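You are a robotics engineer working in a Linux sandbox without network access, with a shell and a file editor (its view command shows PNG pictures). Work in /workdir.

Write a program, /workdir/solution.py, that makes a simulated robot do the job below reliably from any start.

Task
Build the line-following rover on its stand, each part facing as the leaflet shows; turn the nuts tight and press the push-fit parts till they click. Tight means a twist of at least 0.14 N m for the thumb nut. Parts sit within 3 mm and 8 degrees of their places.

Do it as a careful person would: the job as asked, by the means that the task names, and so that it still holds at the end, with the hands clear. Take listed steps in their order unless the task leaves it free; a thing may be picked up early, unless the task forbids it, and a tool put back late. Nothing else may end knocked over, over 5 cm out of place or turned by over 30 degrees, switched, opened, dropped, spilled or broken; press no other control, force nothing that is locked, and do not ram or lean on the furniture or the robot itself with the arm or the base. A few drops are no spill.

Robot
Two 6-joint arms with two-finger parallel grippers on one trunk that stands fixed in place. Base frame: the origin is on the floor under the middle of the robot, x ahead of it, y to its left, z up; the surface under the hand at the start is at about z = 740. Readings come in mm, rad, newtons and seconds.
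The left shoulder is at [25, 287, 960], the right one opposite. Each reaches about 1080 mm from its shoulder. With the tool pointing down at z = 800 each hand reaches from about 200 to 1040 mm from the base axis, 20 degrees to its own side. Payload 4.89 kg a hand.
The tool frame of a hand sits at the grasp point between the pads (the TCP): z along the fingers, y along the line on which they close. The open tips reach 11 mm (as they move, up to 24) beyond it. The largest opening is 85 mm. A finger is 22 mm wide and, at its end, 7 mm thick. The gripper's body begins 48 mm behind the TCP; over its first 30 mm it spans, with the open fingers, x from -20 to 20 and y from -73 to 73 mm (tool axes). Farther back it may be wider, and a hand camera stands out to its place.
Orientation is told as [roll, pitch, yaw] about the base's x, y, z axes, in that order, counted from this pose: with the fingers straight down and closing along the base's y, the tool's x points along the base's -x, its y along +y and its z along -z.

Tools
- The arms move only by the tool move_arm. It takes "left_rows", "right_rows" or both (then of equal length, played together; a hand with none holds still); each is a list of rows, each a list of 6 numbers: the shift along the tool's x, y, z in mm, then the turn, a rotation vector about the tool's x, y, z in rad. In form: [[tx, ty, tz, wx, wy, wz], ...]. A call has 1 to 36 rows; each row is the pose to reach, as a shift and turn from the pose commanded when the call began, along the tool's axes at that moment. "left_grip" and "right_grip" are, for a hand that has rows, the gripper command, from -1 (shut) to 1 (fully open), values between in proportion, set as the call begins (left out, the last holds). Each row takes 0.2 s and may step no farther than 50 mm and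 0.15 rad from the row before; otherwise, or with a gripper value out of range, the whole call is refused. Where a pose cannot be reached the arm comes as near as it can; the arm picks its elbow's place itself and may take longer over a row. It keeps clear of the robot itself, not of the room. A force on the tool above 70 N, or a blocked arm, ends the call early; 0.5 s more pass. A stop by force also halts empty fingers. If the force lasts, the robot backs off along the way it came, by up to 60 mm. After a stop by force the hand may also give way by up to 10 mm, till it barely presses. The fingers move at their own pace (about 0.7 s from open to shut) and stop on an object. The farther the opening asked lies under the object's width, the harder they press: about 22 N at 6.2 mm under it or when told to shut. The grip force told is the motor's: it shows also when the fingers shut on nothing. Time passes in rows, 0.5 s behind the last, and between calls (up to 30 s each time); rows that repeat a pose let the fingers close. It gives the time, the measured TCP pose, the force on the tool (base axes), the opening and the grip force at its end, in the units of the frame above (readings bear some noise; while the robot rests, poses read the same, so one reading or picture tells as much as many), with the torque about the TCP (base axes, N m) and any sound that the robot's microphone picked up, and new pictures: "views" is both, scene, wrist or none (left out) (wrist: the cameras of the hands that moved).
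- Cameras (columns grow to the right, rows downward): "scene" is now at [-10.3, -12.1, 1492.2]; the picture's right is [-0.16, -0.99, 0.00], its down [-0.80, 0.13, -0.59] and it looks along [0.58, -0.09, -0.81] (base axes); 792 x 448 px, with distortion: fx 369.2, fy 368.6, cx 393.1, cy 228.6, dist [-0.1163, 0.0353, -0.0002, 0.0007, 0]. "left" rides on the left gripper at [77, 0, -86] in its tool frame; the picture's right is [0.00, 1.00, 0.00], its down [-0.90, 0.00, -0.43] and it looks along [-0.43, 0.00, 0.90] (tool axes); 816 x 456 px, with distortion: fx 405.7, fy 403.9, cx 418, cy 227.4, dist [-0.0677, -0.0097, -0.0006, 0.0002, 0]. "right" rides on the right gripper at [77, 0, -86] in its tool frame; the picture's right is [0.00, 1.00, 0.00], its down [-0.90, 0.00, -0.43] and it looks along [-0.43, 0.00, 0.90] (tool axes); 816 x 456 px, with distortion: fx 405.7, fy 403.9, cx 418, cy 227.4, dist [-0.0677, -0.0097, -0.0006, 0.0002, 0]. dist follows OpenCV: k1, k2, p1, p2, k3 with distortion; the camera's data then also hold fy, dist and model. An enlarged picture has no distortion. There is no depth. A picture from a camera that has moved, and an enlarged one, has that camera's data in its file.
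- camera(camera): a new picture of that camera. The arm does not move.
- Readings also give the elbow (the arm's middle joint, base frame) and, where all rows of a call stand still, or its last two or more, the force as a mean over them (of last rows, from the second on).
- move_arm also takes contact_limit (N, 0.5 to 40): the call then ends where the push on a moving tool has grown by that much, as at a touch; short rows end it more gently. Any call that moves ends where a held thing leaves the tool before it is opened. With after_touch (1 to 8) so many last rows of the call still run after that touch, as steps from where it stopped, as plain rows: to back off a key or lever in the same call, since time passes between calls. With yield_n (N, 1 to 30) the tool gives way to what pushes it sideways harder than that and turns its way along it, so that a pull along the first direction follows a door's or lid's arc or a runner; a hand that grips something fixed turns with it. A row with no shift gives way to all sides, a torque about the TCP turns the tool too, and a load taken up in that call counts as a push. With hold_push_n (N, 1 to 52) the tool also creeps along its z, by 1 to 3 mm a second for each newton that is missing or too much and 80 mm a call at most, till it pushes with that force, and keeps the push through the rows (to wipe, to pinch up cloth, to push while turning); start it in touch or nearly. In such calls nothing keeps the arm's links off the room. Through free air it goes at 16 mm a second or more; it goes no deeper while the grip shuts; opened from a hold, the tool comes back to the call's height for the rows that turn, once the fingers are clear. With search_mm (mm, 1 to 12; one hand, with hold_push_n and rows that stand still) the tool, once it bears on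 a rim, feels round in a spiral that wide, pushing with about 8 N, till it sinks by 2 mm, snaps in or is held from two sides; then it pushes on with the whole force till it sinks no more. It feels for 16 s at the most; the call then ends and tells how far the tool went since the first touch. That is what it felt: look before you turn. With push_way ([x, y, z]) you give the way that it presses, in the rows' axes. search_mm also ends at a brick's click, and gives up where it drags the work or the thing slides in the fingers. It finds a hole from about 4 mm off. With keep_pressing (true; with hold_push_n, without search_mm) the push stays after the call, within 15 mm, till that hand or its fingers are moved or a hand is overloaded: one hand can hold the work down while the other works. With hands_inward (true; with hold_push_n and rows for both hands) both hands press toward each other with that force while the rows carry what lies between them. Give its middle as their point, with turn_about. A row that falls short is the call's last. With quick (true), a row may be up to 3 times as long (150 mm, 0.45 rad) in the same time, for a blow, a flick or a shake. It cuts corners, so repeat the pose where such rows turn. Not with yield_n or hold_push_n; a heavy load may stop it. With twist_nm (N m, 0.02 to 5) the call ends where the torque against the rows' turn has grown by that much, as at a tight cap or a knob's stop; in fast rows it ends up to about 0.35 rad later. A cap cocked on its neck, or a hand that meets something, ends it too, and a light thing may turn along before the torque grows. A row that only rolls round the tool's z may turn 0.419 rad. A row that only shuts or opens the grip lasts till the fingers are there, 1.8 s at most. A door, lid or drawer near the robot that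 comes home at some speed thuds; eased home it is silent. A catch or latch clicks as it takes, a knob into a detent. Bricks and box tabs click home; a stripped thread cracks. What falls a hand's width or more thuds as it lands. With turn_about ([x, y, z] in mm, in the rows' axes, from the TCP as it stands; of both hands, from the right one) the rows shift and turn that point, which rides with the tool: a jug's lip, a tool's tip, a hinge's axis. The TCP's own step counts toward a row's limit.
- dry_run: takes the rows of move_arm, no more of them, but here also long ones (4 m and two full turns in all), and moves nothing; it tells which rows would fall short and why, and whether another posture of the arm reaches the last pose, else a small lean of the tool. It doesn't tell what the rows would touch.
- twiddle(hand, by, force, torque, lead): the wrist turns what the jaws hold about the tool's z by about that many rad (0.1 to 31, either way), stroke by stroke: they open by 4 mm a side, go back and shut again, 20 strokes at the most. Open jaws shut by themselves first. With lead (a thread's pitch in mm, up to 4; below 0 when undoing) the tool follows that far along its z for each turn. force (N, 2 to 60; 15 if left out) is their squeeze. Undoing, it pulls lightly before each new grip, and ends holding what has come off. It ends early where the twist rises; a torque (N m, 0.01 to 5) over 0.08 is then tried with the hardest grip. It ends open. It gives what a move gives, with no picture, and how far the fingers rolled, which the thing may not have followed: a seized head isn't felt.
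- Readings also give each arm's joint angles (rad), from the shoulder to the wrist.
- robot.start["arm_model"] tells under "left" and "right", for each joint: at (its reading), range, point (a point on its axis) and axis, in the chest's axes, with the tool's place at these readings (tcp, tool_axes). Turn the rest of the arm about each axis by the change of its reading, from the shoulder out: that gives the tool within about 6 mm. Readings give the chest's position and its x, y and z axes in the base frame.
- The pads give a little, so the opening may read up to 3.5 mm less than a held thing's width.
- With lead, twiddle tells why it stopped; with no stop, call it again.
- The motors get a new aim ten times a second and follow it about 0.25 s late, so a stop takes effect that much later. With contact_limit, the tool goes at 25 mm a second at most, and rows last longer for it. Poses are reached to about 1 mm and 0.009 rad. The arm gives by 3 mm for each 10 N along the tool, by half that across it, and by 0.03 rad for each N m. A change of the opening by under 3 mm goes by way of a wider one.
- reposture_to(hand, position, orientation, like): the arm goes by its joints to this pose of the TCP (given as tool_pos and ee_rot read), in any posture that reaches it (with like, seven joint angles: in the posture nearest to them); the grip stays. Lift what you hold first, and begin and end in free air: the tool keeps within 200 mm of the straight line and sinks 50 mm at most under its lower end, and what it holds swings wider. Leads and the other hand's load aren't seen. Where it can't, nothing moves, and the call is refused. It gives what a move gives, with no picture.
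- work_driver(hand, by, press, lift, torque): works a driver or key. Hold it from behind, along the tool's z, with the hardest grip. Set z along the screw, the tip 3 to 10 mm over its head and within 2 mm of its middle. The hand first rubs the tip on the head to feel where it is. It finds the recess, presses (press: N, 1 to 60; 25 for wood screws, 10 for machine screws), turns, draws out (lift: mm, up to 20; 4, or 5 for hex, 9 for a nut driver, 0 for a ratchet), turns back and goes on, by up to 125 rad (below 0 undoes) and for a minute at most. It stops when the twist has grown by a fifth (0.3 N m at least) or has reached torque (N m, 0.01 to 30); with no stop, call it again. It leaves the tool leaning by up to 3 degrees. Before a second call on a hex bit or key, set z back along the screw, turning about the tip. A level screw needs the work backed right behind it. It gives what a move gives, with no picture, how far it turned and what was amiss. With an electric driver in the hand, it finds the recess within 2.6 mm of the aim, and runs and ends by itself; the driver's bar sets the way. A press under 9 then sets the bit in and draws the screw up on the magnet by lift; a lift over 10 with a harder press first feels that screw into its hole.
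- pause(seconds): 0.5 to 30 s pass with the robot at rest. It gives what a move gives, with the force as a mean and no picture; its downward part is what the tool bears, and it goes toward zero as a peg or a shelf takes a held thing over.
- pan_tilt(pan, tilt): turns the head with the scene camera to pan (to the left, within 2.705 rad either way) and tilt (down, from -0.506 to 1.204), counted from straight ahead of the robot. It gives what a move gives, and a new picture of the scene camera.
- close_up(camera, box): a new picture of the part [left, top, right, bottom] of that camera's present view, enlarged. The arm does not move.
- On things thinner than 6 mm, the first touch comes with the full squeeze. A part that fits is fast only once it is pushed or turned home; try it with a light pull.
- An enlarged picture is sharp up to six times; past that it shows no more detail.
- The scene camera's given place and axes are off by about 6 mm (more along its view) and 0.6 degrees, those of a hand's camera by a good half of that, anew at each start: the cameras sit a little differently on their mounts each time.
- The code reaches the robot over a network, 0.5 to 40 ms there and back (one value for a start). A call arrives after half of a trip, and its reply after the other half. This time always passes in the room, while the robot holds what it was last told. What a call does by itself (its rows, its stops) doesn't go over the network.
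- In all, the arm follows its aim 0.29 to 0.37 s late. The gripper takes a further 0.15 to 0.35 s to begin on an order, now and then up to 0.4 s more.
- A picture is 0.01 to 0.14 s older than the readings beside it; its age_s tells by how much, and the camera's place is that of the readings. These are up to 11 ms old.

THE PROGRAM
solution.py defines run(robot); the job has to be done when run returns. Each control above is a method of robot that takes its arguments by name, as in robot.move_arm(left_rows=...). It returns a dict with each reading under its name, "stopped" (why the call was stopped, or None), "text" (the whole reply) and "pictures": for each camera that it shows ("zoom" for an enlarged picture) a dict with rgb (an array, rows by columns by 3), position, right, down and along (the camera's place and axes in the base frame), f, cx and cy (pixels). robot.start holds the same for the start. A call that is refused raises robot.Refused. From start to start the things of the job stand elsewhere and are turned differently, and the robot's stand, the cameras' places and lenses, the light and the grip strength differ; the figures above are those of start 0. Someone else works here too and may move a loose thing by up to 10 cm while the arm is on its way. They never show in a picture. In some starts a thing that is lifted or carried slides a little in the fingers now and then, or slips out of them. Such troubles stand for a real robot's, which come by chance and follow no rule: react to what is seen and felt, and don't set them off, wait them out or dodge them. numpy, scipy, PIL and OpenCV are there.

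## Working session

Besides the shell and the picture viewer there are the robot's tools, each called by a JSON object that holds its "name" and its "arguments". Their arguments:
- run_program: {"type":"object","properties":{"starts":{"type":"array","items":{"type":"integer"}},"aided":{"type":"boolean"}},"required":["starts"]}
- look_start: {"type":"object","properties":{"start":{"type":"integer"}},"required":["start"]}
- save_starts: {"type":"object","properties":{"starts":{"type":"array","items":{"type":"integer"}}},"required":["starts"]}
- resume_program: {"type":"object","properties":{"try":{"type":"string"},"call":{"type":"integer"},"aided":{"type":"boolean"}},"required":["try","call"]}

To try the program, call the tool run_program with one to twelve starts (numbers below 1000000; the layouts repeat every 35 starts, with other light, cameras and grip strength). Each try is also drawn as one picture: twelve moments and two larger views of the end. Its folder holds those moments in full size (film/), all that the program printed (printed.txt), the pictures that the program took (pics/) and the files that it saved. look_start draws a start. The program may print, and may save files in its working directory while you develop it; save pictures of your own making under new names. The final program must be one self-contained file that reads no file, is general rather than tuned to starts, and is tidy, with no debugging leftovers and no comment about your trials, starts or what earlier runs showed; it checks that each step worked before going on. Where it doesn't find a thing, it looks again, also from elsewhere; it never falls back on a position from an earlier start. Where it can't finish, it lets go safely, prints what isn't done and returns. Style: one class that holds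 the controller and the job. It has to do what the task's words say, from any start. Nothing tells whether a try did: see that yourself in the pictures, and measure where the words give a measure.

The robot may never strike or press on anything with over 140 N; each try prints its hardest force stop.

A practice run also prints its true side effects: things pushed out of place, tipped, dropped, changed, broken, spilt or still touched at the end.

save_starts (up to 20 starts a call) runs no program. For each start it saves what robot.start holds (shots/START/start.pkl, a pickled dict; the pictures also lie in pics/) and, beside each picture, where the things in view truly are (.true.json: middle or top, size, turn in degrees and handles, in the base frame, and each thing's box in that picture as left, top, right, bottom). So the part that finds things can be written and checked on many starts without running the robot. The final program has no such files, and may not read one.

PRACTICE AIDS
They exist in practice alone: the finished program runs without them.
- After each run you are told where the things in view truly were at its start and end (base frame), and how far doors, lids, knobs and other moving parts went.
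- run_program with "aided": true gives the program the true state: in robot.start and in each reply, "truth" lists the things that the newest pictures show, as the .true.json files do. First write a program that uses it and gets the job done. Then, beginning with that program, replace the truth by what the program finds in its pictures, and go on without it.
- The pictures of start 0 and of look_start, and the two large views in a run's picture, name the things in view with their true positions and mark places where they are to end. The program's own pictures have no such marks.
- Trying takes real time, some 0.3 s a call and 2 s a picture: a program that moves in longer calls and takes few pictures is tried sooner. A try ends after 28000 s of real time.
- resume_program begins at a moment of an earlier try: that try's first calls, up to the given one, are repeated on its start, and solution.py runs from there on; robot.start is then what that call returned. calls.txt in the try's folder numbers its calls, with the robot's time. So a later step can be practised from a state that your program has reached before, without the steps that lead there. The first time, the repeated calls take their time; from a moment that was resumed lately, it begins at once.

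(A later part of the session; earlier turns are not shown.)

```bash
cd /workdir && cat src/e_vision.py
```

```text
# ---------------------------------------------------------------- pictures

# For each colour: the ends of its line in the plane of ln(red / green) and ln(blue / green), the width of that line,
# and the least and most brightness, with the surroundings at 1.
TINTS = {'red': ((0.45, -0.03), (1.6, -0.25), 0.19, 0.1, 3),
         'blue': ((-0.2, 0.36), (-1.2, 1.2), 0.19, 0.1, 3),
         'green': ((-0.42, -0.25), (-1.6, -0.75), 0.18, 0.1, 3),
         'purple': ((0.15, 0.33), (0.8, 1.3), 0.16, 0.1, 3),
         'orange': ((0.44, -0.3), (0.75, -1.0), 0.13, 0.25, 3),
         'amber': ((0.44, -0.7), (0.55, -2.3), 0.17, 0.2, 3),
         'yellow': ((0.16, -0.8), (0.28, -2.8), 0.15, 0.15, 3),
         'teal': ((-0.17, 0.05), (-0.7, 0.2), 0.1, 0.1, 0.72),
         'white': ((-0.05, 0.03), (0.14, -0.22), 0.09, 0.55, 3),
         'black': ((-0.05, 0.02), (0.12, -0.2), 0.2, 0, 0.52),
         'metal': ((-0.15, 0.1), (0.2, -0.35), 0.1, 0.2, 3),
         'brass': ((0, -0.2), (0.25, -0.9), 0.15, 0.2, 3),
         'wood': ((0.14, -0.26), (0.36, -0.62), 0.06, 0.4, 1.6),
         'table': ((-0.02, 0), (-0.25, 0.14), 0.055, 0.5, 1.3)}
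LEVEL = 150.0


def likeness(rgb):
    """For each pixel and colour, from 0 to 1, how well a surface of that colour would explain it."""
    tint = np.log((rgb[..., [0, 2]] + 6) / (rgb[..., 1:2] + 6))
    brightness = rgb @ np.array([0.33, 0.47, 0.2]) / LEVEL
    result = np.ones(rgb.shape[:-1] + (len(COLOURS),), np.float32)
    for name, (start, end, width, least, most) in TINTS.items():
        line, offset = np.subtract(end, start), tint - start
        aside = offset - np.clip(offset @ line / (line @ line), 0, 1)[..., None] * line
        inside = np.clip((brightness - least) / 0.12 + 1, 0, 1) * np.clip((most - brightness) / 0.12 + 1, 0, 1)
        result[..., COLOUR[name]] = np.exp(-0.5 * ((aside ** 2).sum(-1) / width ** 2) ** 1.5) * inside
    return result


def evidence_table():
    """For each of 64^3 pixel values and each colour: from -1 (surely not that) to 1 (that, and no background)."""
    levels = np.arange(64) * 4 + 1.5
    like = likeness(np.stack(np.meshgrid(levels, levels, levels, indexing='ij'), -1).reshape(-1, 3))
    ground = np.repeat(like[:, [COLOUR['wood'], COLOUR['table']]].max(1, keepdims=True), len(COLOURS), 1)
    ground[:, COLOUR['wood']], ground[:, COLOUR['table']] = like[:, COLOUR['table']], like[:, COLOUR['wood']]
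    for shiny in ('white', 'brass'):
        like[:, COLOUR[shiny]] = np.maximum(like[:, COLOUR[shiny]], 0.8 * like[:, [COLOUR['wood'], COLOUR['table']]].max(1))
    table = like * (1 - ground) - (1 - like) * (1 + ground) / 2
    table[:, COLOUR['any']] = 0
    return table


EVIDENCE = evidence_table()


def balanced(rgb):
    """The picture with the colour cast taken out, so that table and boards look as usual."""
    rgb = cv2.GaussianBlur(rgb.astype(np.float32), (0, 0), 0.7)
    sample = rgb[::12, ::12].reshape(-1, 3)
    brightness = sample.mean(1)
    sample = sample[brightness > 0.6 * np.percentile(brightness, 75)]
    gain = np.clip(LEVEL / np.median(sample.mean(1)), 0.75, 1.6)
    shifts = np.linspace(-0.16, 0.16, 9)
    casts = np.array([[red, 0, blue] for red in shifts for blue in shifts])
    like = likeness(sample[::4] * gain * np.exp(casts)[:, None])
    merit = like[..., [COLOUR['wood'], COLOUR['table']]].max(-1).mean(1) - 3 * (casts ** 2).sum(1)
    weight = np.exp((merit - merit.max()) / 0.02)
    return rgb * (gain * np.exp(weight @ casts / weight.sum())).astype(np.float32)


def make_view(picture, camera, screens=()):
    """A picture without distortion, its camera's pose, and the (body, pose) pairs that may hide things in it."""
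    rgb = balanced(picture['rgb'])
    return Record(rgb=rgb, lab=cv2.cvtColor(np.minimum(rgb / 300, 1), cv2.COLOR_RGB2Lab), camera=camera,
                  eye=camera[:3, 3], focal=picture['f'], centre=np.array([picture['cx'], picture['cy']]) - 0.5,
                  size=np.array(rgb.shape[1::-1]), screens=list(screens), earlier=None)


def screened(view, things, without=None):
    """The same view with more things that may hide something in it, and without a body that is looked for."""
    screens = [pair for pair in view.screens if pair[0] is not without] + [(t.body, t.pose) for t in things]
    return Record(**{**vars(view), 'screens': screens})


def project(view, points):
    local = apply(inverse(view.camera), points)
    return local[..., :2] / np.maximum(local[..., 2:], 1) * view.focal + view.centre


def rays(view, pixels):
    flat = (np.asarray(pixels, float) - view.centre) / view.focal
    return unit(np.concatenate([flat, np.ones_like(flat[..., :1])], -1)) @ view.camera[:3, :3].T


def on_level(view, pixels, height):
    """Where the rays through pixels reach a height."""
    along = rays(view, pixels)
    return view.eye + along * (height - view.eye[2]) / np.minimum(along[..., 2:], -0.01)


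def seen(view, points):
    """Which points are in the picture with nothing known before them."""
    pixels = project(view, points)
    clear = ((pixels > 3) & (pixels < view.size - 4)).all(1)
    far = np.linalg.norm(points - view.eye, axis=1)
    for body, place in view.screens:
        depth = cast(body, apply(inverse(place), view.eye), unit(points - view.eye) @ place[:3, :3])
        clear &= depth.min(0) > far - 1
    return clear


def sample(image, pixels):
    return cv2.remap(image, pixels.astype(np.float32), None, cv2.INTER_LINEAR, borderMode=cv2.BORDER_REPLICATE)


def codes(rgb):
    """Each pixel's row in the table of evidence."""
    level = np.clip(rgb / np.maximum(rgb.max(-1, keepdims=True) / 255, 1) / 4, 0, 63).astype(np.int32)
    return (level[..., 0] * 64 + level[..., 1]) * 64 + level[..., 2]


# ---------------------------------------------------------------- fitting shapes to pictures

AREA_WORTH = 1 / 6
FOUND, CERTAIN = 0.2, 0.5  # the shares of evidence at which a thing counts as seen, and as beyond doubt


def surface(body, eye):
    """An even scatter of the body's points that face the eye, their colours, and the area that each stands for."""
    middle = (body.low + body.high) / 2
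    axes = between(Z, middle - eye)
    span = (body.corners - middle) @ axes[:, :2]
    step = max(0.7 * body.spacing, np.sqrt(np.prod(np.ptp(span, axis=0)) / 700))
    lines = [np.arange(low, high, step) for low, high in zip(1.08 * span.min(0), 1.08 * span.max(0))]
    along = unit(middle + np.stack(np.meshgrid(*lines), -1).reshape(-1, 2) @ axes[:, :2].T - eye)
    depth = cast(body, eye, along)
    met = np.isfinite(depth.min(0))
    return eye + along[met] * depth.min(0)[met, None], body.colour[depth.argmin(0)[met]], step ** 2


def edges_near(view, body, place, reach):
    """Looks across the body's outline, by `reach` either way, for the three likeliest edges at each point."""
    line = outline(body, apply(inverse(place), view.eye))
    points, out = apply(place, line.points), line.out @ place[:3, :3].T
    keep = seen(view, points) & seen(view, points + out * min(reach, 2))
    if keep.sum() < 4:
        return None
    points, out, inner, outer = points[keep], out[keep], line.inner[keep], line.outer[keep]
    tangents = body.edges[line.index[keep], 3:6] @ place[:3, :3].T
    pixels = project(view, points)
    ahead = project(view, points + tangents) - pixels
    scale = view.focal / np.median((points - view.eye) @ view.camera[:3, 2])
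    along = unit(ahead)
    normal = along[:, ::-1] * (1, -1)
    normal *= np.sign(((project(view, points + out) - pixels) * normal).sum(1, keepdims=True) + 1e-9)
    step = max(0.5, reach * scale / 24)
    lag = max(1, round(1 / step))
    offsets = step * np.arange(-(count := int(max(reach * scale, 2) / step) + 4 * lag), count + 1)
    grid = pixels[:, None] + offsets[:, None] * normal[:, None]
    lab = sum(sample(view.lab, grid + shift * along[:, None]) for shift in (-1.5, 0, 1.5)) / 3 * (1, 1.5, 1.5)
    slope = np.linalg.norm(lab[:, 2 * lag:] - lab[:, :-2 * lag], axis=2)[:, 2 * lag:-2 * lag]
    code = codes(sample(view.rgb, grid))
    ours = EVIDENCE[code, inner[:, None]] - EVIDENCE[code, outer[:, None]]
    change = (ours[:, :-6 * lag] - ours[:, 6 * lag:]) / 2
    worth = slope / (slope + 5) * np.clip(0.75 + change, 0.15, 1.25)
    before, peak, after = slope[:, :-2], slope[:, 1:-1], slope[:, 2:]
    worth = worth[:, 1:-1] * (peak >= before) * (peak > after)
    found = offsets[3 * lag + 1:-3 * lag - 1] + step * np.clip(
        0.5 * (before - after) / np.minimum(before - 2 * peak + after, -1e-6), -0.5, 0.5)
    best = np.argsort(-worth, axis=1)[:, :3]
    pull = np.stack([((project(view, points + axis * 0.01) - pixels) * normal).sum(1) for axis in (X, Y, Z)], 1)
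    length = np.minimum(np.linalg.norm(ahead, axis=1) / scale, 1) * body.spacing * np.where(line.crease[keep], 0.2, 1)
    return Record(points=points, pull=pull * 100 / scale, length=length, grain=1 / scale,
                  found=np.take_along_axis(found, best, 1) / scale, worth=np.take_along_axis(worth, best, 1))


def stiffness(shift, angle, axes=np.eye(3)):
    """How firmly a pose is believed, from the spread of its place and of its angles along some axes."""
    spread = np.r_[np.broadcast_to(shift, 3), np.broadcast_to(angle, 3)]
    both = np.kron(np.eye(2), axes)
    return both @ np.diag(spread ** -2.0) @ both.T


def twist_between(a, b):
    return np.r_[b[:3, 3] - a[:3, 3], turn_vector(b[:3, :3] @ a[:3, :3].T)]


def refine(body, place, views, reaches=(4, 2, 1), belief=stiffness(6, 0.25)):
    """Moves a pose until the body's outline lies on edges of the views. Gives the pose and its stiffness."""
    start, firmness = place, belief
    for reach in reaches:
        parts = [e for e in (edges_near(view, body, place, reach) for view in views) if e]
        if not parts:
            break
        points, pull, length, found, worth = (np.concatenate([getattr(e, name) for e in parts])
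                                              for name in ('points', 'pull', 'length', 'found', 'worth'))
        noise = np.concatenate([np.full(len(e.points), np.hypot(0.12, 0.4 * e.grain)) for e in parts])[:, None]
        lever = np.c_[pull, np.cross(points - place[:3, 3], pull)]
        step, back = np.zeros(6), twist_between(place, start)
        for width in reach * np.array([0.7, 0.6, 0.5, 0.4, 0.3, 0.25, 0.2, 0.2]):
            near = worth * np.exp(-0.5 * (found - (lever @ step)[:, None]) ** 2 / (width ** 2 + noise ** 2))
            share = near / (near.sum(1, keepdims=True) + 0.25) * length[:, None] / 8 / noise ** 2
            firmness = belief + lever.T @ (lever * share.sum(1, keepdims=True))
            step = np.linalg.solve(firmness, lever.T @ (share * found).sum(1) + belief @ back)
        place = pose(place[:3, 3] + step[:3], turn(step[3:]) @ place[:3, :3])
    return place, firmness


def rate(body, place, views, slack=0.35):
    """How well the views bear out a pose: the sum of the evidence, the most it could be, and its share of that."""
    on_edges = on_faces = length = extent = 0.0
    for view in views:
        edges = edges_near(view, body, place, 3 * slack)
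        if not edges:
            continue
        near = np.exp(-0.5 * edges.found ** 2 / (slack ** 2 + edges.grain ** 2))
        on_edges += (2 * np.minimum(edges.worth * near, 0.8).max(1) - 0.6) @ edges.length
        length += edges.length.sum()
        points, colours, area = surface(body, apply(inverse(place), view.eye))
        points = apply(place, points)
        pixels, shown = sample(view.rgb, project(view, points)[None])[0], seen(view, points)
        on_faces += EVIDENCE[codes(pixels), colours][shown].sum() * area * AREA_WORTH
        extent += shown.sum() * area * AREA_WORTH
    total, amount = on_edges + on_faces, length + extent
    share = min(total / max(amount, 1), 1.5 * on_edges / max(length, 1))
    return Record(pose=place, total=total, amount=amount, share=share)


def patch(view, centre, radius, grain):
    """The view around a point, square to the line of sight: maps of edges in six directions, then of each colour."""
    axes = between(Z, centre - view.eye)
    line = np.arange(-(half := int(radius / grain)), half + 1) * grain
    points = centre + np.stack(np.meshgrid(line, line), -1) @ axes[:, :2].T
    shown = seen(view, points[::3, ::3].reshape(-1, 3) - axes[:, 2] * radius / 2).reshape((2 * half) // 3 + 1, -1)
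    shown = cv2.resize(shown.astype(np.float32), points.shape[:2])
    pixels = project(view, points)
    blur = max(0.4 * grain * view.focal / np.linalg.norm(centre - view.eye), 0.3)
    lab, rgb = (sample(cv2.GaussianBlur(image, (0, 0), blur), pixels) for image in (view.lab, view.rgb))
    right, down = (cv2.Sobel(lab, cv2.CV_32F, *way) / 4 for way in ((1, 0), (0, 1)))
    maps = []
    for angle in np.arange(6) * np.pi / 6:
        c, s = np.float32(np.cos(angle)), np.float32(np.sin(angle))
        edge = np.linalg.norm(c * right + s * down, axis=2) - np.linalg.norm(c * down - s * right, axis=2) - 1.5
        edge = np.maximum(edge, 0)
        maps.append(2 * cv2.GaussianBlur(cv2.dilate(edge / (edge + 5), np.ones((2, 2))), (0, 0), 0.8) - 0.6)
    maps = np.concatenate([maps, np.moveaxis(EVIDENCE[codes(rgb)], 2, 0)]) * shown
    return Record(maps=maps.astype(np.float32), axes=axes, eye=view.eye, half=half)


def match(body, place, area, shifts, grain):
    """The evidence in a patch for the body at a pose, with each of these shifts."""
    eye = apply(inverse(place), area.eye)
    line, (points, colours, weight) = outline(body, eye), surface(body, eye)
    axes = place[:3, :3].T @ area.axes
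    out, tangents = line.out @ axes, body.edges[line.index, 3:6] @ axes
    layers = np.r_[np.round(np.arctan2(out[:, 1], out[:, 0]) * 6 / np.pi).astype(int) % 6, 6 + colours]
    weights = np.r_[np.hypot(tangents[:, 0], tangents[:, 1]) * body.spacing * np.where(line.crease, 0.2, 1),
                    np.full(len(points), weight * AREA_WORTH)].astype(np.float32)
    local = (np.r_[line.points, points] - eye) @ axes
    moves = np.round(shifts @ area.axes[:, :2] / grain).astype(int)
    first, size = moves.min(0), np.ptp(moves, axis=0) + 1
    corner = np.round(local[:, :2] / local[:, 2:] * np.linalg.norm(eye) / grain).astype(int) + area.half + first
    corner = np.clip(corner, 0, 2 * area.half + 1 - size)
    windows = np.lib.stride_tricks.sliding_window_view(area.maps, size[::-1], (1, 2))
    scores = np.tensordot(weights, windows[layers, corner[:, 1], corner[:, 0]], 1)
    return scores[moves[:, 1] - first[1], moves[:, 0] - first[0]]


def resting_turns(part, yaws=None):
    """The ways in which a part may be turned when it lies on something level."""
    turns = []
    for up in part.rests:
        upright = part.spin is not None and abs(up[part.spin]) > 0.9
        for yaw in [0] if upright else np.arange(0, 2 * np.pi - 0.01, np.pi / 12) if yaws is None else yaws:
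            axes = pose(axes=turn(Z * yaw) @ between(up, Z))
            if all(difference(part, axes, other)[1] > 0.01 for other in turns[-24:] if len(part.flips) > 1):
                turns.append(axes)
    return [t[:3, :3] for t in turns]


def search(part, near, views, reach, floors, turns, tilts=0, keep=6):
    """The likeliest poses of a part that lies within reach of a point, on a floor at one of these heights."""
    body = part.body
    size = size_of(body)
    grain = max(0.55 * body.spacing, reach / 28)
    centre = np.r_[near[:2], np.mean(floors) + min(size / 2, lowest(body, turns[0]))]
    areas = [patch(view, centre, 1.15 * (size + reach) + np.ptp(floors) + 0.5 * size, grain) for view in views]
    line = np.arange(-reach, reach + 0.01, grain)
    grid = np.stack(np.meshgrid(line, line, np.array(floors, float) - centre[2]), -1).reshape(-1, 3)
    grid = grid[np.hypot(grid[:, 0], grid[:, 1]) <= reach]

    def best_place(axes):
        shifts = grid + Z * lowest(body, axes)
        scores = sum(match(body, pose(centre, axes), area, shifts, grain) for area in areas)
        return Record(total=scores.max(), pose=pose(centre + shifts[scores.argmax()], axes))

    found = distinct(part, [best_place(axes) for axes in turns], 0.3)
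    for _ in range(tilts):
        leans = [turn(Z * k * np.pi / 3) @ X * 0.3 for k in range(6)]
        found += [best_place(turn(lean) @ guess.pose[:3, :3]) for guess in found[:4] for lean in leans]
        found = distinct(part, found, 0.25)
    return [guess.pose for guess in distinct(part, found, 0.5)[:keep]]


def distinct(part, guesses, angle, most=12):
    """The best guesses, without those that are nearly the same as a better one."""
    kept = []
    for guess in sorted(guesses, key=lambda g: -g.total):
        if len(kept) < most and all((difference(part, guess.pose, k.pose) > np.array([8, angle])).any() for k in kept):
            kept.append(guess)
    return kept


def settle(part, guesses, views, reaches=(4, 2, 1)):
    """Refines and rates guesses; gives the distinct ones, best first."""
    return distinct(part, [rate(part.body, refine(part.body, guess, views, reaches)[0], views) for guess in guesses], 0.5)


def by_its_hole(place, views):
    """A wheel's pose, turned round if its hub's hole is on the other side. None if no view shows a face well."""
    view = max(views, key=lambda view: abs(unit(view.eye - place[:3, 3]) @ place[:3, 1]))
    facing = unit(view.eye - place[:3, 3]) @ place[:3, 1]
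    place = place if facing > 0 else place @ HALF_TURN['z']
    ring = np.array([turn(Y * k * np.pi / 6) @ X for k in range(12)])
    points = apply(place, np.array([0.8, 1.6, 4.9])[:, None, None] * ring + 11 * Y)
    if abs(facing) < 0.55 or not seen(view, points[2]).all():
        return None
    light = sample(view.rgb, project(view, points))[..., :2].mean(2)
    return place if np.percentile(light[:2], 30) < 0.68 * np.median(light[2]) else place @ HALF_TURN['z']


def covered(view, solids_at):
    """The pixels that some (solid, pose) pairs take up."""
    mask = np.zeros(view.size[::-1], np.uint8)
    signs = np.array(list(itertools.product((1, -1), repeat=3)))
    for solid, place in solids_at:
        corners = project(view, apply(place, solid.centre + signs * (solid.half + 1.5)))
        cv2.fillConvexPoly(mask, cv2.convexHull(np.clip(corners, -5000, 5000).astype(np.int32)), 1)
    return mask > 0


def novelty(view):
    """From 0 to 1, how unlike each pixel is to all those near it in the earlier picture from the same place."""
    earlier, near = view.earlier.astype(np.float32), np.ones((9, 9))
    excess = np.maximum(view.lab - cv2.dilate(earlier, near), cv2.erode(earlier, near) - view.lab)
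    return np.clip(np.linalg.norm(np.maximum(excess, 0), axis=2) / 8 - 0.4, 0, 1)


def hints(view, part, known):
    """Where a picture has the part's colour, or for a shiny part news or contrast, that no known thing accounts for."""
    def pixels_of(test):
        return covered(view, [(solid, t.pose) for t in known for solid in t.body.solids if test(solid)])

    evidence = EVIDENCE[codes(view.rgb), part.colour]
    heat = np.maximum(evidence, 0)
    if part not in SHINY:
        heat[pixels_of(lambda solid: solid.colour in (part.colour, COLOUR['white']))] = 0
    elif view.earlier is not None:
        heat = novelty(view) * (evidence > -0.6) * ~pixels_of(lambda solid: solid.colour == part.colour)
    else:
        heat[pixels_of(lambda solid: COLOURS[solid.colour] in (COLOURS[part.colour], 'white', 'metal', 'any'))] = 0
        lab = np.clip(view.lab * 2 + (0, 128, 128), 0, 255).astype(np.uint8)
        contrast = np.linalg.norm(lab.astype(np.float32) - cv2.medianBlur(lab, int(view.focal / 16) * 2 + 1), axis=2)
        contrast[pixels_of(lambda solid: solid.colour != COLOUR['wood'] or solid.half.max() < 60)] = 0
        heat = np.maximum(heat / 2, np.clip(contrast / 30 - 0.15, 0, 1) * (evidence > -0.45))
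    shown = ~covered(view, [(solid, place) for body, place in view.screens for solid in body.solids])
    return np.dstack([heat * shown, shown]).astype(np.float32)


def spots(part, views, known, levels, most):
    """The places on some levels, each a grid of points 6 mm apart, where the views agree best that the part may be."""
    images, found = [hints(view, part, known) for view in views], []
    for level in levels:
        grid = cv2.resize(level, None, fx=2.4, fy=2.4)
        total = sum(cv2.remap(image, project(view, grid).astype(np.float32), None, cv2.INTER_LINEAR)
                    for view, image in zip(views, images))
        heat = cv2.GaussianBlur(total[..., 0] / (total[..., 1] + 0.3), (0, 0), max(size_of(part.body) / 12, 1.6))
        long = 2 * int(size_of(part.body) / 2.5) + 15
        heat -= np.maximum(*[cv2.morphologyEx(heat, cv2.MORPH_OPEN, np.ones(size)) for size in ((1, long), (long, 1))])
        peaks = (heat == cv2.dilate(heat, np.ones((9, 9)))) & (heat > 0.04)
        found += zip(heat[peaks], grid[peaks])
    kept = []
    for _, place in sorted(found, key=lambda pair: -pair[0]):
        if all(np.hypot(*(place - other)[:2]) > 0.7 * size_of(part.body) for other in kept):
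            kept.append(place)
    return kept[:most]


def between_boards(view, height):
    """The point on a level where the view is most like a gap between the two wooden boards."""
    grid = np.stack(np.meshgrid(np.arange(300, 1100, 10.0), np.arange(-900, 901, 10.0), height), -1)[:, :, 0]
    wood = cv2.blur(EVIDENCE[codes(sample(view.rgb, project(view, grid))), COLOUR['wood']], (22, 26))
    merit = np.roll(wood, 24, 0) + np.roll(wood, -24, 0) - wood / 2
    return grid[np.unravel_index(merit.argmax(), merit.shape)]


def best_views(views, point, radius, count=3):
    """The views that show all round a point from nearest."""
    ring = point + radius * np.array([(0, 0, 0), X, -X, Y, -Y, Z])
    shown = [(seen(view, ring).mean(), view) for view in views]
    shown.sort(key=lambda pair: np.linalg.norm(pair[1].eye - point) / (pair[0] + 0.01))
    return [view for share, view in shown[:count] if share > 0.6]


def hand_eye(views, fits):
    """From fits of one fixed body in several views: the error of the camera's mount, and the body's true pose."""
    first, effects, weights = fits[0][0], [], []
    for view, (place, firmness) in zip(views, fits):
        axes, none = view.camera[:3, :3], np.zeros((3, 3))
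        swing = np.cross(axes.T, place[:3, 3] - view.eye).T
        effects.append(np.block([[np.eye(3), none, -axes, -swing], [none, np.eye(3), none, -axes]]))
        weights.append(inverse(inverse(firmness) + inverse(stiffness(0.15, 0.001))))
    twists, trust = [twist_between(first, place) for place, _ in fits], np.ones(len(fits))
    for _ in range(6):
        normal = np.diag(np.r_[np.zeros(6), np.full(3, 5.0 ** -2), np.full(3, 0.01 ** -2)])
        normal += sum(t * e.T @ w @ e for t, e, w in zip(trust, effects, weights))
        solution = np.linalg.solve(normal, sum(t * e.T @ w @ d for t, e, w, d in zip(trust, effects, weights, twists)))
        misses = [d - e @ solution for e, d in zip(effects, twists)]
        trust = np.array([1 / (1 + m @ w @ m / 40) for m, w in zip(misses, weights)])
    body_shift, body_turn, mount_shift, mount_turn = solution.reshape(4, 3)
    return pose(mount_shift, turn(mount_turn)), pose(first[:3, 3] + body_shift, turn(body_turn) @ first[:3, :3])


def true_mount(views, mount, place):
    """A hand camera's mount and the chassis' pose, from rough ones and views of it. None if too few views show it."""
    for reach in (30, 6):
        shown, fits = [], []
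        for view in views:
            view.camera = view.tool @ mount
            view.eye = view.camera[:3, 3]
            guess = search(CHASSIS, place[:3, 3], [view], reach, [place[2, 3] - 3], [place[:3, :3]])[0]
            fit = refine(CHASSIS.body, guess, [view], (5, 2.5, 1.2, 0.7))
            if rate(CHASSIS.body, fit[0], [view]).share > FOUND / 2:
                shown.append(view)
                fits.append(fit)
        if len(shown) < 4:
            return None
        error, place = hand_eye(shown, fits)
        mount, place = mount @ error, pose(place[:3, 3], between(place[:3, 2], Z) @ place[:3, :3])
    return mount, place
```

```bash
cd /workdir && sed -n 1,480p src/f_job.py
```

```text
# ---------------------------------------------------------------- the job

HEADROOM = 105.0                    # above the table, nothing loose reaches this high
WORK_AREA = (65, -45, 0), (305, 480)  # its middle in the chassis' frame, and half its length and width
ON_LEVEL = stiffness((20, 20, 1), (0.005, 0.005, 0.2))
IN_STAND = stiffness((1.5, 1.5, 0.2), (0.002, 0.002, 0.015))
ROOM = 0.7                          # the least room that the fingers need
TIGHT = 0.2                         # the twist in N m at which a nut is surely tight
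ATTEMPTS = 20                       # how often a step is begun afresh


class RoverBuilder:
    """Moves the arms, keeps track of where everything is, and builds the rover."""

    def __init__(self, robot):
        self.robot, self.state = robot, robot.start
        self.mounts = {hand: HAND_CAMERA for hand in SIDE}
        self.table = 740.0
        self.bases = {}      # the chassis and, once it is on, the deck, each with the parts fitted to it
        self.furniture = []  # the stand, the boards, the deck's rest and the leaflet
        self.loose = []      # the parts that lie about
        self.load = None     # the part in a hand, with its pose in the tool's frame
        self.astray = []     # the parts that have gone, each where it was last seen or felt
        self.mishaps = []    # the hands and tool poses with which this step has failed so far
        self.phantoms = []   # things that seemed to be parts, but not from near
        self.owed = 0        # how many clicks or tight twists are lacking for all fitted parts to be fast
        self.popped = False  # whether something has been heard to pop out of its seat during this step
        self.grips = {}      # for each kind of part, the ways to hold it
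        self.done, self.to_do = [], list(STEPS)

    # ------------------------------------------------------------ moving

    def tool(self, hand):
        axes = Rotation.from_euler('xyz', self.state[hand + '_ee_rot']).as_matrix() @ downward()
        return pose(self.state[hand + '_tool_pos'], axes)

    def width(self, hand):
        return self.state[hand + '_width']

    def play(self, hand, poses, opening=None, **options):
        """Moves through poses, counted from where the hand stands. False if something stopped it."""
        if opening is not None:
            options[hand + '_grip'] = float(np.clip(2 * opening / OPEN - 1, -1, 1))
        base = self.tool(hand)
        for first in range(0, len(poses), 22):
            batch = poses[first:first + 22]
            steps = [inverse(base) @ goal for goal in batch]
            rows = [np.round(np.r_[step[:3, 3], turn_vector(step[:3, :3])], 5).tolist() for step in steps]
            self.state, base = self.robot.move_arm(**{hand + '_rows': rows}, **options), batch[-1]
            self.listen()
            if self.state['stopped']:
                return False
        return True

    def listen(self):
        heard = ' '.join(line for line in self.state['text'].splitlines() if line.startswith('heard'))
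        self.owed += heard.count('pop') - heard.count('snap')
        self.popped |= 'pop' in heard

    def move(self, hand, goal, opening=None, stride=40.0, **options):
        return self.play(hand, path(hand, self.tool(hand), goal, stride) + [goal], opening, **options)

    def stay(self, hand, rows, opening=None, **options):
        return self.play(hand, [self.tool(hand)] * rows, opening, **options)

    def home_in(self, hand, goal, within):
        """Moves gently to a pose and takes out what is left of the error."""
        for _ in range(5):
            shift, angle = gap(self.tool(hand), goal)
            if shift < within and angle < 0.006:
                break
            if not self.move(hand, goal, stride=10, contact_limit=6):
                return False
        return True

    def force(self, hand):
        return np.array(self.state.get(hand + '_mean force', self.state[hand + '_wrist_force']))

    def resistance(self, hand, way):
        return -self.force(hand) @ way

    def nudge(self, hand, shift):
        self.play(hand, [shifted(self.tool(hand), shift)] * 3)

    def advance(self, hand, way, length, most):
        """Feels its way forward by `length`, or until a click, a pop or a resistance of `most`.

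        It gives way to what pushes it sideways, and at the end it takes the push off.
        """
        start, owed, free = self.tool(hand), self.owed, 2
        for _ in range(50):
            left = length - (self.tool(hand) - start)[:3, 3] @ way
            if left < 0.5 or self.owed != owed or self.resistance(hand, way) > most or self.dropped(hand):
                break
            if free < 2 or left < 2:
                aside = self.force(hand) + way * self.resistance(hand, way)
                self.nudge(hand, way * max(most / 20, 0.6) + aside / 10 * (np.linalg.norm(aside) > 1.5))
                free = free + 1 if self.resistance(hand, way) < 1.2 else 0
                continue
            end, rows, free = shifted(self.tool(hand), way * left), [], 0
            while left > 0:
                left = max(left - np.clip(left / 8, 0.7, 3), 0)
                rows.append(shifted(end, -way * left))
            if self.play(hand, rows, contact_limit=2.5):
                break
        for _ in range(4):
            if self.resistance(hand, way) > 2.5:
                self.nudge(hand, -way * self.resistance(hand, way) / 4)

    def travel(self, hand, goal, opening=None):
        """Goes to a pose by a way that keeps clear of everything."""
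        start, cloud = self.tool(hand), self.obstacles()
        span = (0, OPEN) if opening is not None else (self.width(hand),) * 2
        far = np.hypot(*(goal - start)[:2, 3]) > 70
        floors = self.table, self.table + far * (30 if self.load else HEADROOM - 15), self.table

        def room(tool, floor):
            return clearance(hand, tool, span, cloud, floor, self.load) if reachable(hand, tool, 3) else -99

        enough, best, most = min(15, room(start, self.table) - 2, room(goal, self.table) - 2), None, -np.inf
        for rise, back in sorted(itertools.product((0, 30, 60, 110, 180, 260), (0, 70, 160)), key=sum):
            height = max(start[2, 3], goal[2, 3]) + rise
            up, over = (shifted(p, (height - p[2, 3]) * Z - back * X) for p in (start, goal))
            legs = [path(hand, a, b, 20 if self.load else 40) for a, b in ((start, up), (up, over), (over, goal))]
            least = [min(room(tool, floor) for tool in leg) for leg, floor in zip(legs, floors)]
            merit = min(least[0] - min(enough, 0), *least[1:])
            if merit > most:
                best, most = legs[0] + legs[1] + legs[2], merit
            if merit >= max(enough, 0):
                break
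        if most >= min(enough, 3) and self.play(hand, best + [goal] * 2, opening) and gap(self.tool(hand), goal)[0] < 10:
            return True
        self.mishaps.append((hand, goal))
        return False

    def back_off(self, hand, length=55):
        return self.move(hand, self.tool(hand) @ pose(-length * Z), stride=20)

    def park(self, hand):
        goal = pose((480, SIDE[hand] * 500, 1080), downward())
        if gap(self.tool(hand), goal)[0] > 20 and not self.travel(hand, goal, OPEN):
            raise RuntimeError(f'the {hand} arm finds no way back')

    def use(self, hand):
        """Makes room for one hand by parking the other."""
        self.park('left' if hand == 'right' else 'right')

    # ------------------------------------------------------------ what is where

    @property
    def chassis(self):
        return self.bases['chassis'].pose

    def fixed(self):
        return list(self.bases.values()) + self.furniture

    def known(self, without=None):
        return self.fixed() + [t for t in self.loose if t is not without]

    def screens(self, part):
        """The things that may hide a part."""
        return [t for t in self.known(part) if t.kind not in BOARDS.values()
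                and np.hypot(*(t.pose - part.pose)[:2, 3]) < size_of(t.body) + 120]

    def forget(self, part):
        self.loose = [t for t in self.loose if t is not part]

    def obstacles(self, things=None):
        things = self.known() if things is None else things
        points = np.concatenate([np.empty((0, 3))] + [apply(t.pose, t.body.skin) for t in things])
        return cloud_of(points[points[:, 2] > self.table + 2])

    def relief(self, things, middle, extent):
        """A grid over an area, each point raised to the top of the things there."""
        lines = [np.arange(-half, half + 1, 6.0) + centre for centre, half in zip(middle, extent)]
        grid = np.stack(np.meshgrid(*lines, self.table, indexing='ij'), -1)[:, :, 0]
        points = self.obstacles(things).data
        cells = np.round((points[:, :2] - grid[0, 0, :2]) / 6).astype(int)
        inside = ((cells >= 0) & (cells < grid.shape[:2])).all(1)
        np.maximum.at(grid[..., 2], tuple(cells[inside].T), points[inside, 2])
        return grid

    def floors(self, point, radius):
        """The heights at which something may rest near a point."""
        tops = self.relief([t for t in self.fixed() if t.kind is not LEAFLET], point, (radius, radius))[..., 2]
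        low, high = np.percentile(tops, (5, 90))
        high = max(high, low + min(radius / 6, 12))
        return np.linspace(low, high, int((high - low) / 5 + 0.5) + 1)

    def track(self, base, views, part):
        """Finds again where the rover is, which has some play in its stand. A part may hide some of it."""
        views = [screened(view, [part], base.body) for view in views]
        change = refine(base.body, base.pose, views, (3, 1.5, 0.8), IN_STAND)[0] @ inverse(base.pose)
        for each in self.bases.values():
            each.pose = change @ each.pose

    def missing(self, part):
        return sum(step.kind is part for step in self.to_do) - sum(t.kind is part for t in self.loose)

    # ------------------------------------------------------------ looking

    def picture(self, camera, centre, half):
        """An enlarged picture about a pixel, `half` rows up and down, with its camera's pose as given."""
        size = np.array(self.robot.start['pictures'][camera]['rgb'].shape[1::-1])
        half = size * np.clip(half / size[1], 0.1, 0.5)
        centre = np.clip(centre, half, size - half)
        frame_box = [int(round(v)) for v in np.r_[centre - half, centre + half]]
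        picture = self.robot.close_up(camera=camera, box=frame_box)['pictures']['zoom']
        axes = Rotation.from_matrix(np.transpose([picture[way] for way in ('right', 'down', 'along')])).as_matrix()
        return picture, pose(picture['position'], axes)

    def look(self, hand, point, radius, screens=()):
        """A view of what lies within a radius of a point, by a hand's camera from where it stands."""
        lens, tool = self.robot.start['pictures'][hand], self.tool(hand)
        local = apply(inverse(tool @ self.mounts[hand]), point)
        scale = lens['f'] / local[2]
        picture, given = self.picture(hand, local[:2] * scale + (lens['cx'], lens['cy']), radius * scale)
        tool[:3, :3] = given[:3, :3] @ HAND_CAMERA[:3, :3].T
        view = make_view(picture, tool @ self.mounts[hand],
                         [(shape(fingers(self.width(hand)), 50), tool)] + [(t.body, t.pose) for t in screens])
        view.tool = tool
        return view

    def go_and_look(self, hand, point, radius, cost, ranges=(220, 290, 370), without=None):
        """Looks at a point from the place that costs least and gives a free sight. None if there is none."""
        others = [t for t in self.known(without) if np.hypot(*(t.pose[:3, 3] - point)[:2]) < size_of(t.body) + 120]
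        cloud, options = self.obstacles(), []
        for far, yaw, lean in itertools.product(ranges, np.arange(-4, 4) * np.pi / 4, (0.35, 0, -0.3, -0.6)):
            axes = downward(yaw, lean)
            tool = pose(point - axes @ apply(HAND_CAMERA, far * Z), axes)
            if reachable(hand, tool):
                options.append((cost(tool, axes @ HAND_CAMERA[:3, 2]) + (far - ranges[0]) / 250, tool))

        def hindrance(tool):
            if clearance(hand, tool, (OPEN, OPEN), cloud, self.table + HEADROOM - 20, least=20) < 20:
                return np.inf
            eye = apply(tool, HAND_CAMERA[:3, 3])
            depths = [cast(t.body, apply(inverse(t.pose), eye), unit([point - eye]) @ t.pose[:3, :3]).min() for t in others]
            return 2.0 * (min(depths, default=np.inf) < np.linalg.norm(point - eye) - 15)

        self.use(hand)
        tool = cheapest(options, hindrance)[1]
        if tool is None or not self.travel(hand, tool, OPEN):
            return None
        return self.look(hand, point, radius, self.screens(without) if without else ())

    def look_anew(self, hand, point, radius, views, axis=None, **options):
        """Adds a view of a point from a direction unlike those of the views so far, and roughly along an axis."""
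        roll = posture(hand, self.tool(hand)).roll
        wanted = 0.75 if len(views) < 2 else 1.3

        def cost(tool, sight):
            novelty = min((np.arccos(np.clip(sight @ unit(point - v.eye), -1, 1)) for v in views), default=wanted)
            slant = np.arccos(-sight[2])
            return (3 * max(wanted - novelty, 0) + 0.1 * abs(posture(hand, tool).roll - roll)
                    + abs(slant - 0.45) * (1.0 if len(views) < 2 else 0.2)
                    + (0 if axis is None else 6 * max(0.65 - abs(sight @ axis), 0)))

        view = self.go_and_look(hand, point, radius, cost, **options)
        if view:
            views.append(view)
        return view

    def hand_for(self, point):
        return 'left' if point[1] > 0 else 'right'

    # ------------------------------------------------------------ getting to know the room

    def find_stand(self):
        """Finds the chassis and the leaflet, roughly, with the head's camera."""
        square = resting_turns(CHASSIS, np.arange(-0.3, 0.31, 0.1))
        for pan in (0.0, 0.35, -0.35):
            self.state = self.robot.pan_tilt(pan=pan, tilt=0.8)
            lens = self.state['pictures']['scene']
            view = make_view(*self.picture('scene', np.array([lens['cx'], lens['cy']]), 0.4 * lens['f']))
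            guesses = search(CHASSIS, between_boards(view, self.table + 8) + 50 * X, [view], 70,
                             [self.table + TABLE_BELOW_CHASSIS - 3], square, keep=3)
            best = max((rate(CHASSIS.body, refine(CHASSIS.body, guess, [view], (8, 4, 2), ON_LEVEL)[0], [view])
                        for guess in guesses), key=lambda fit: fit.total)
            if best.share > FOUND:
                break
        else:
            raise RuntimeError('the chassis is nowhere to be seen')
        self.bases['chassis'] = thing(CHASSIS, best.pose)
        behind = apply(self.chassis, (250, -110, 0))
        self.state = self.robot.pan_tilt(pan=float(np.arctan2(behind[1], behind[0])), tilt=0.65)
        view = make_view(*self.picture('scene', np.array([lens['cx'], lens['cy']]), 0.45 * lens['f']))
        leaflet = search(LEAFLET, behind, [view], 170, [self.table], resting_turns(LEAFLET, np.arange(-0.8, 0.81, 0.1)))[0]
        self.furniture = [thing(LEAFLET, refine(LEAFLET.body, leaflet, [view], (24, 12, 6), ON_LEVEL)[0])]

    def calibrate(self, hand):
        """Measures how a hand's camera sits on its mount by looking at the chassis from several sides."""
        views = []
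        for ranges in ((190, 240, 300), (260, 330, 400)):
            for yaw, lean in ((0, 0.35), (0, -0.6), (0.8, 0), (1.6, -0.3), (-0.8, 0.35), (-1.6, -0.3), (-2.4, 0.35)):
                wanted = pose(axes=downward(yaw * SIDE[hand], lean))
                views.append(self.go_and_look(hand, apply(self.chassis, (5, 0, 0)), 200,
                                              lambda tool, sight: gap(tool, wanted)[1], ranges))
            found = true_mount([view for view in views if view], self.mounts[hand], self.chassis)
            if found:
                self.mounts[hand], self.bases['chassis'].pose = found
                self.table = self.chassis[2, 3] - TABLE_BELOW_CHASSIS
                return
        raise RuntimeError(f'the {hand} camera gets too few views of the chassis')

    def sweep(self, hand, slant=0.0):
        """Views from above of a hand's side of the work area."""
        views = []
        for row, x in enumerate((265, 140, 15, -110)):
            for y in (140, 350)[::1 if row % 2 else -1]:
                point = apply(self.chassis, (x, SIDE[hand] * y, -TABLE_BELOW_CHASSIS))
                views.append(self.go_and_look(hand, point, 400, lambda tool, sight: abs(np.arccos(-sight[2]) - slant)
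                                              + gap(tool, pose(axes=downward(0, 0.35 - slant)))[1], (320, 400, 480)))
        return [view for view in views if view]

    def find_furniture(self, views):
        leaflet = self.furniture[0]
        leaflet.pose = refine(LEAFLET.body, leaflet.pose, views, (12, 6, 3), ON_LEVEL)[0]
        self.furniture.append(thing(STAND, self.chassis))
        for side, part in BOARDS.items():
            near = apply(self.chassis, (-50, side * 244, -24))
            chosen = sorted(views, key=lambda view: np.linalg.norm(view.eye - near))[:5]
            guess = search(part, near, chosen, 60, [self.table], resting_turns(part, np.arange(-0.3, 0.31, 0.05)))[0]
            self.furniture.append(thing(part, refine(part.body, guess, chosen, (10, 5, 2), ON_LEVEL)[0]))

    def find_deck_rest(self, views, middle, extent):
        """Finds the wooden rest, which may be hidden under the deck in part or wholly."""
        decks, fits = [t for t in self.loose if t.kind is DECK], []
        places = spots(DECK_REST, views, self.known(), middle, extent, [self.table + 12], 4)
        for place in places + [t.pose[:3, 3] for t in decks]:
            chosen = [screened(view, decks) for view in best_views(views, place, 30)]
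            if chosen:
                guess = search(DECK_REST, place, chosen, 65, [self.table], resting_turns(DECK_REST))[0]
                fits.append(rate(DECK_REST.body, refine(DECK_REST.body, guess, chosen, (6, 3, 1.5), ON_LEVEL)[0], chosen))
        fits.sort(key=lambda fit: 0.3 * fit.amount - fit.total)
        self.furniture += [thing(DECK_REST, fit.pose) for fit in fits[:1]]

    def identify(self, part, views, places, count, reach=None):
        """Tries the part at some places in turn; gives up to `count` new things that are well borne out."""
        size, fits, found = size_of(part.body), [], []
        for tried, place in enumerate(places):
            chosen = best_views(views, place, min(size, 30))
            if chosen:
                guesses = search(part, place, chosen, reach or 8 + 0.5 * size, self.floors(place, size + (reach or 0)),
                                 resting_turns(part), tilts=1, keep=3)
                fits += settle(part, guesses, chosen)[:1]
            found = []
            for fit in sorted(fits, key=lambda fit: -fit.share):
                if fit.share > FOUND and len(found) < count and self.vacant(part, fit.pose, found):
                    found.append(thing(part, fit.pose, share=fit.share))
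            if len(found) == count and found[-1].share > CERTAIN - 0.02 * tried:
                break
        return found

    def vacant(self, part, place, others):
        """Whether a part at a pose would be clear of the known things and of some others."""
        core = apply(place, part.body.centre[:1])
        others = self.known() + others + [t for t in self.phantoms if t.kind is part]
        return all(distance(t.body.solids, apply(inverse(t.pose), core))[0] > 1.5 for t in others)

    def find_parts(self, part, views, middle, extent):
        """Adds to the loose parts the missing ones of a kind that the views show within an area."""
        count = self.missing(part)
        if count > 0:
            heights = self.table + np.array([12] + [32] * (part in (SONAR, WHEEL, SPACER)) + [72] * (part is MAST))
            places = spots(part, views, self.known(), middle, extent, heights, 6 * count + 4)
            self.loose += self.identify(part, views, places, count)

    def survey(self):
        for hand in SIDE:
            self.park(hand)
        self.find_stand()
        views = []
        for hand in ('right', 'left'):
            self.calibrate(hand)
            views += self.sweep(hand)
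        self.find_furniture(views)
        middle, extent = apply(self.chassis, WORK_AREA[0]), WORK_AREA[1]
        self.find_parts(DECK, views, middle, extent)
        self.find_deck_rest(views, middle, extent)
        for part in (CONTROLLER, RED_MOTOR, BLUE_MOTOR, SONAR, WHEEL, CELL, MAST, SENSOR, NUT, SPACER):
            self.find_parts(part, views, middle, extent)

    def locate(self, part):
        """Looks closely at a loose part until its pose is beyond doubt. False if it is not there."""
        kind_, size = part.kind, size_of(part.body)
        hand, near, views = self.hand_for(part.pose[:3, 3]), part.pose[:3, 3], []
        for _ in range(6):
            axis = part.pose[:3, 1] if kind_ is WHEEL and views else None
            if not self.look_anew(hand, near, 1.2 * size + 16, views, axis, without=part):
                break
            if len(views) < 2:
                continue
            guesses = search(kind_, near, views[-3:], 18, self.floors(near, size), resting_turns(kind_), tilts=2)
            fits = settle(kind_, guesses + [part.pose], views, (size / 5 + 2, size / 10 + 1, 1.5, 0.8))
            part.pose, part.views = fits[0].pose, views
            if fits[0].share < FOUND and len(views) > 2:
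                return False
            if kind_ is WHEEL:
                sided = by_its_hole(part.pose, views)
                if sided is None:
                    continue
                fits = settle(kind_, [sided], views, (1.5, 0.8))
                part.pose = fits[0].pose
            if fits[0].share > FOUND and all(fits[0].total - fit.total > min(0.06 * fits[0].total, 25) for fit in fits[1:]):
                return True
        return len(views) > 1 and fits[0].share > FOUND

    def confirm(self, part):
        """Locates a loose part; one that is not there counts as gone astray."""
        if self.locate(part):
            return True
        self.forget(part)
        self.phantoms.append(part)
        self.astray.append(part)
        return False

    def hunt(self, part, near):
        """Looks for a missing part about a place, and then all over the work area from above and aslant."""
        near, views = np.r_[near[:2], self.table + 10], []
        for _ in range(3):
            self.look_anew(self.hand_for(near), near, 170, views, ranges=(340, 420))
        self.find_parts(part, views, near, (170, 170))
        if self.missing(part) > 0:
            self.loose += self.identify(part, views, [near], 1, reach=50)
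        for slant in (0.0, 0.7):
            if self.missing(part) > 0:
                views = self.sweep('left', slant) + self.sweep('right', slant)
                self.find_parts(part, views, apply(self.chassis, WORK_AREA[0]), np.add(WORK_AREA[1], 90))
            if self.missing(part) > 0:
                tiles = apply(self.chassis, list(itertools.product((-80, 0, 80), (-40, 40), [0])))
                self.loose += self.identify(part, views, tiles, 1, reach=55)

    # ------------------------------------------------------------ planning

    def hardship(self, hand, tool, opening, cloud, way_in=(0, 0, 0)):
        """What it costs in room and reach to work at a tool pose that is reached from above or along `way_in`."""
        before = shifted(tool, -np.array(way_in))
        room = clearance(hand, tool, opening, cloud, self.table, most=4, least=ROOM) if reachable(hand, tool) else 0
        if room > ROOM and np.any(way_in):
            room = clearance(hand, before, opening, cloud, self.table, most=room, least=ROOM)
        if room < ROOM or not all(reachable(hand, p) for p in (tool @ pose(-55 * Z), shifted(before, 20 * Z))):
            return np.inf
        stance = posture(hand, tool)
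        failures = sum(h == hand and (gap(p, tool) < np.array([65, 0.2])).all() for h, p in self.mishaps)
        return (3 * (1 - room / 4) ** 2 + max(1 - stance.spare / 70, 0) + max(abs(stance.roll) - 2.2, 0)
                + 0.001 * np.hypot(*(tool[:2, 3] - (60, SIDE[hand] * 420))) + 2 * failures)

    def plan(self, part, things, goals, way_in=(0, 0, 0), play=4.5, awkward=False):
        """The best way to take a loose part from among some things and bring it to one of its goals, or None.

        `goals` gives for a grip the (cost, pose) pairs of where the part may go.
        """
        if (part.kind.name, awkward) not in self.grips:
            self.grips[part.kind.name, awkward] = grips(part.kind, awkward)
        places, cloud, options = np.array(look_alikes(part.kind, part.pose)), self.obstacles(things), []
        for grip in self.grips[part.kind.name, awkward]:
            tools = places @ grip.tool
            costs = 1.5 * lean_of(tools) ** 2 + 2 * slope_of(tools)
            takes = [(costs[i] + more, (places[i], min(grip.width + spread, OPEN)))
                     for i in np.nonzero((lean_of(tools) < 1.1) & (slope_of(tools) < 0.55))[0]
                     for spread, more in ((13, 0), (7, 0.6), (4, 1.8))]
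            ends = takes and goals(grip)
            if ends:
                least = sum(min(cost for cost, _ in pairs) for pairs in (takes, ends))
                options += [(grip.cost + least, Record(hand=hand, grip=grip, takes=takes, ends=ends, least=least))
                            for hand in SIDE]

        def extra(plan):
            hand, grip = plan.hand, plan.grip
            cost, take = cheapest(plan.takes, lambda take: self.hardship(
                hand, take[0] @ grip.tool, (grip.width, take[1]), cloud))
            if take is None:
                return np.inf
            plan.place, plan.opening = take
            more, plan.goal = cheapest(plan.ends, lambda goal: self.hardship(
                hand, goal @ grip.tool, (grip.width, grip.width + play), cloud, way_in))
            return cost + more - plan.least
```

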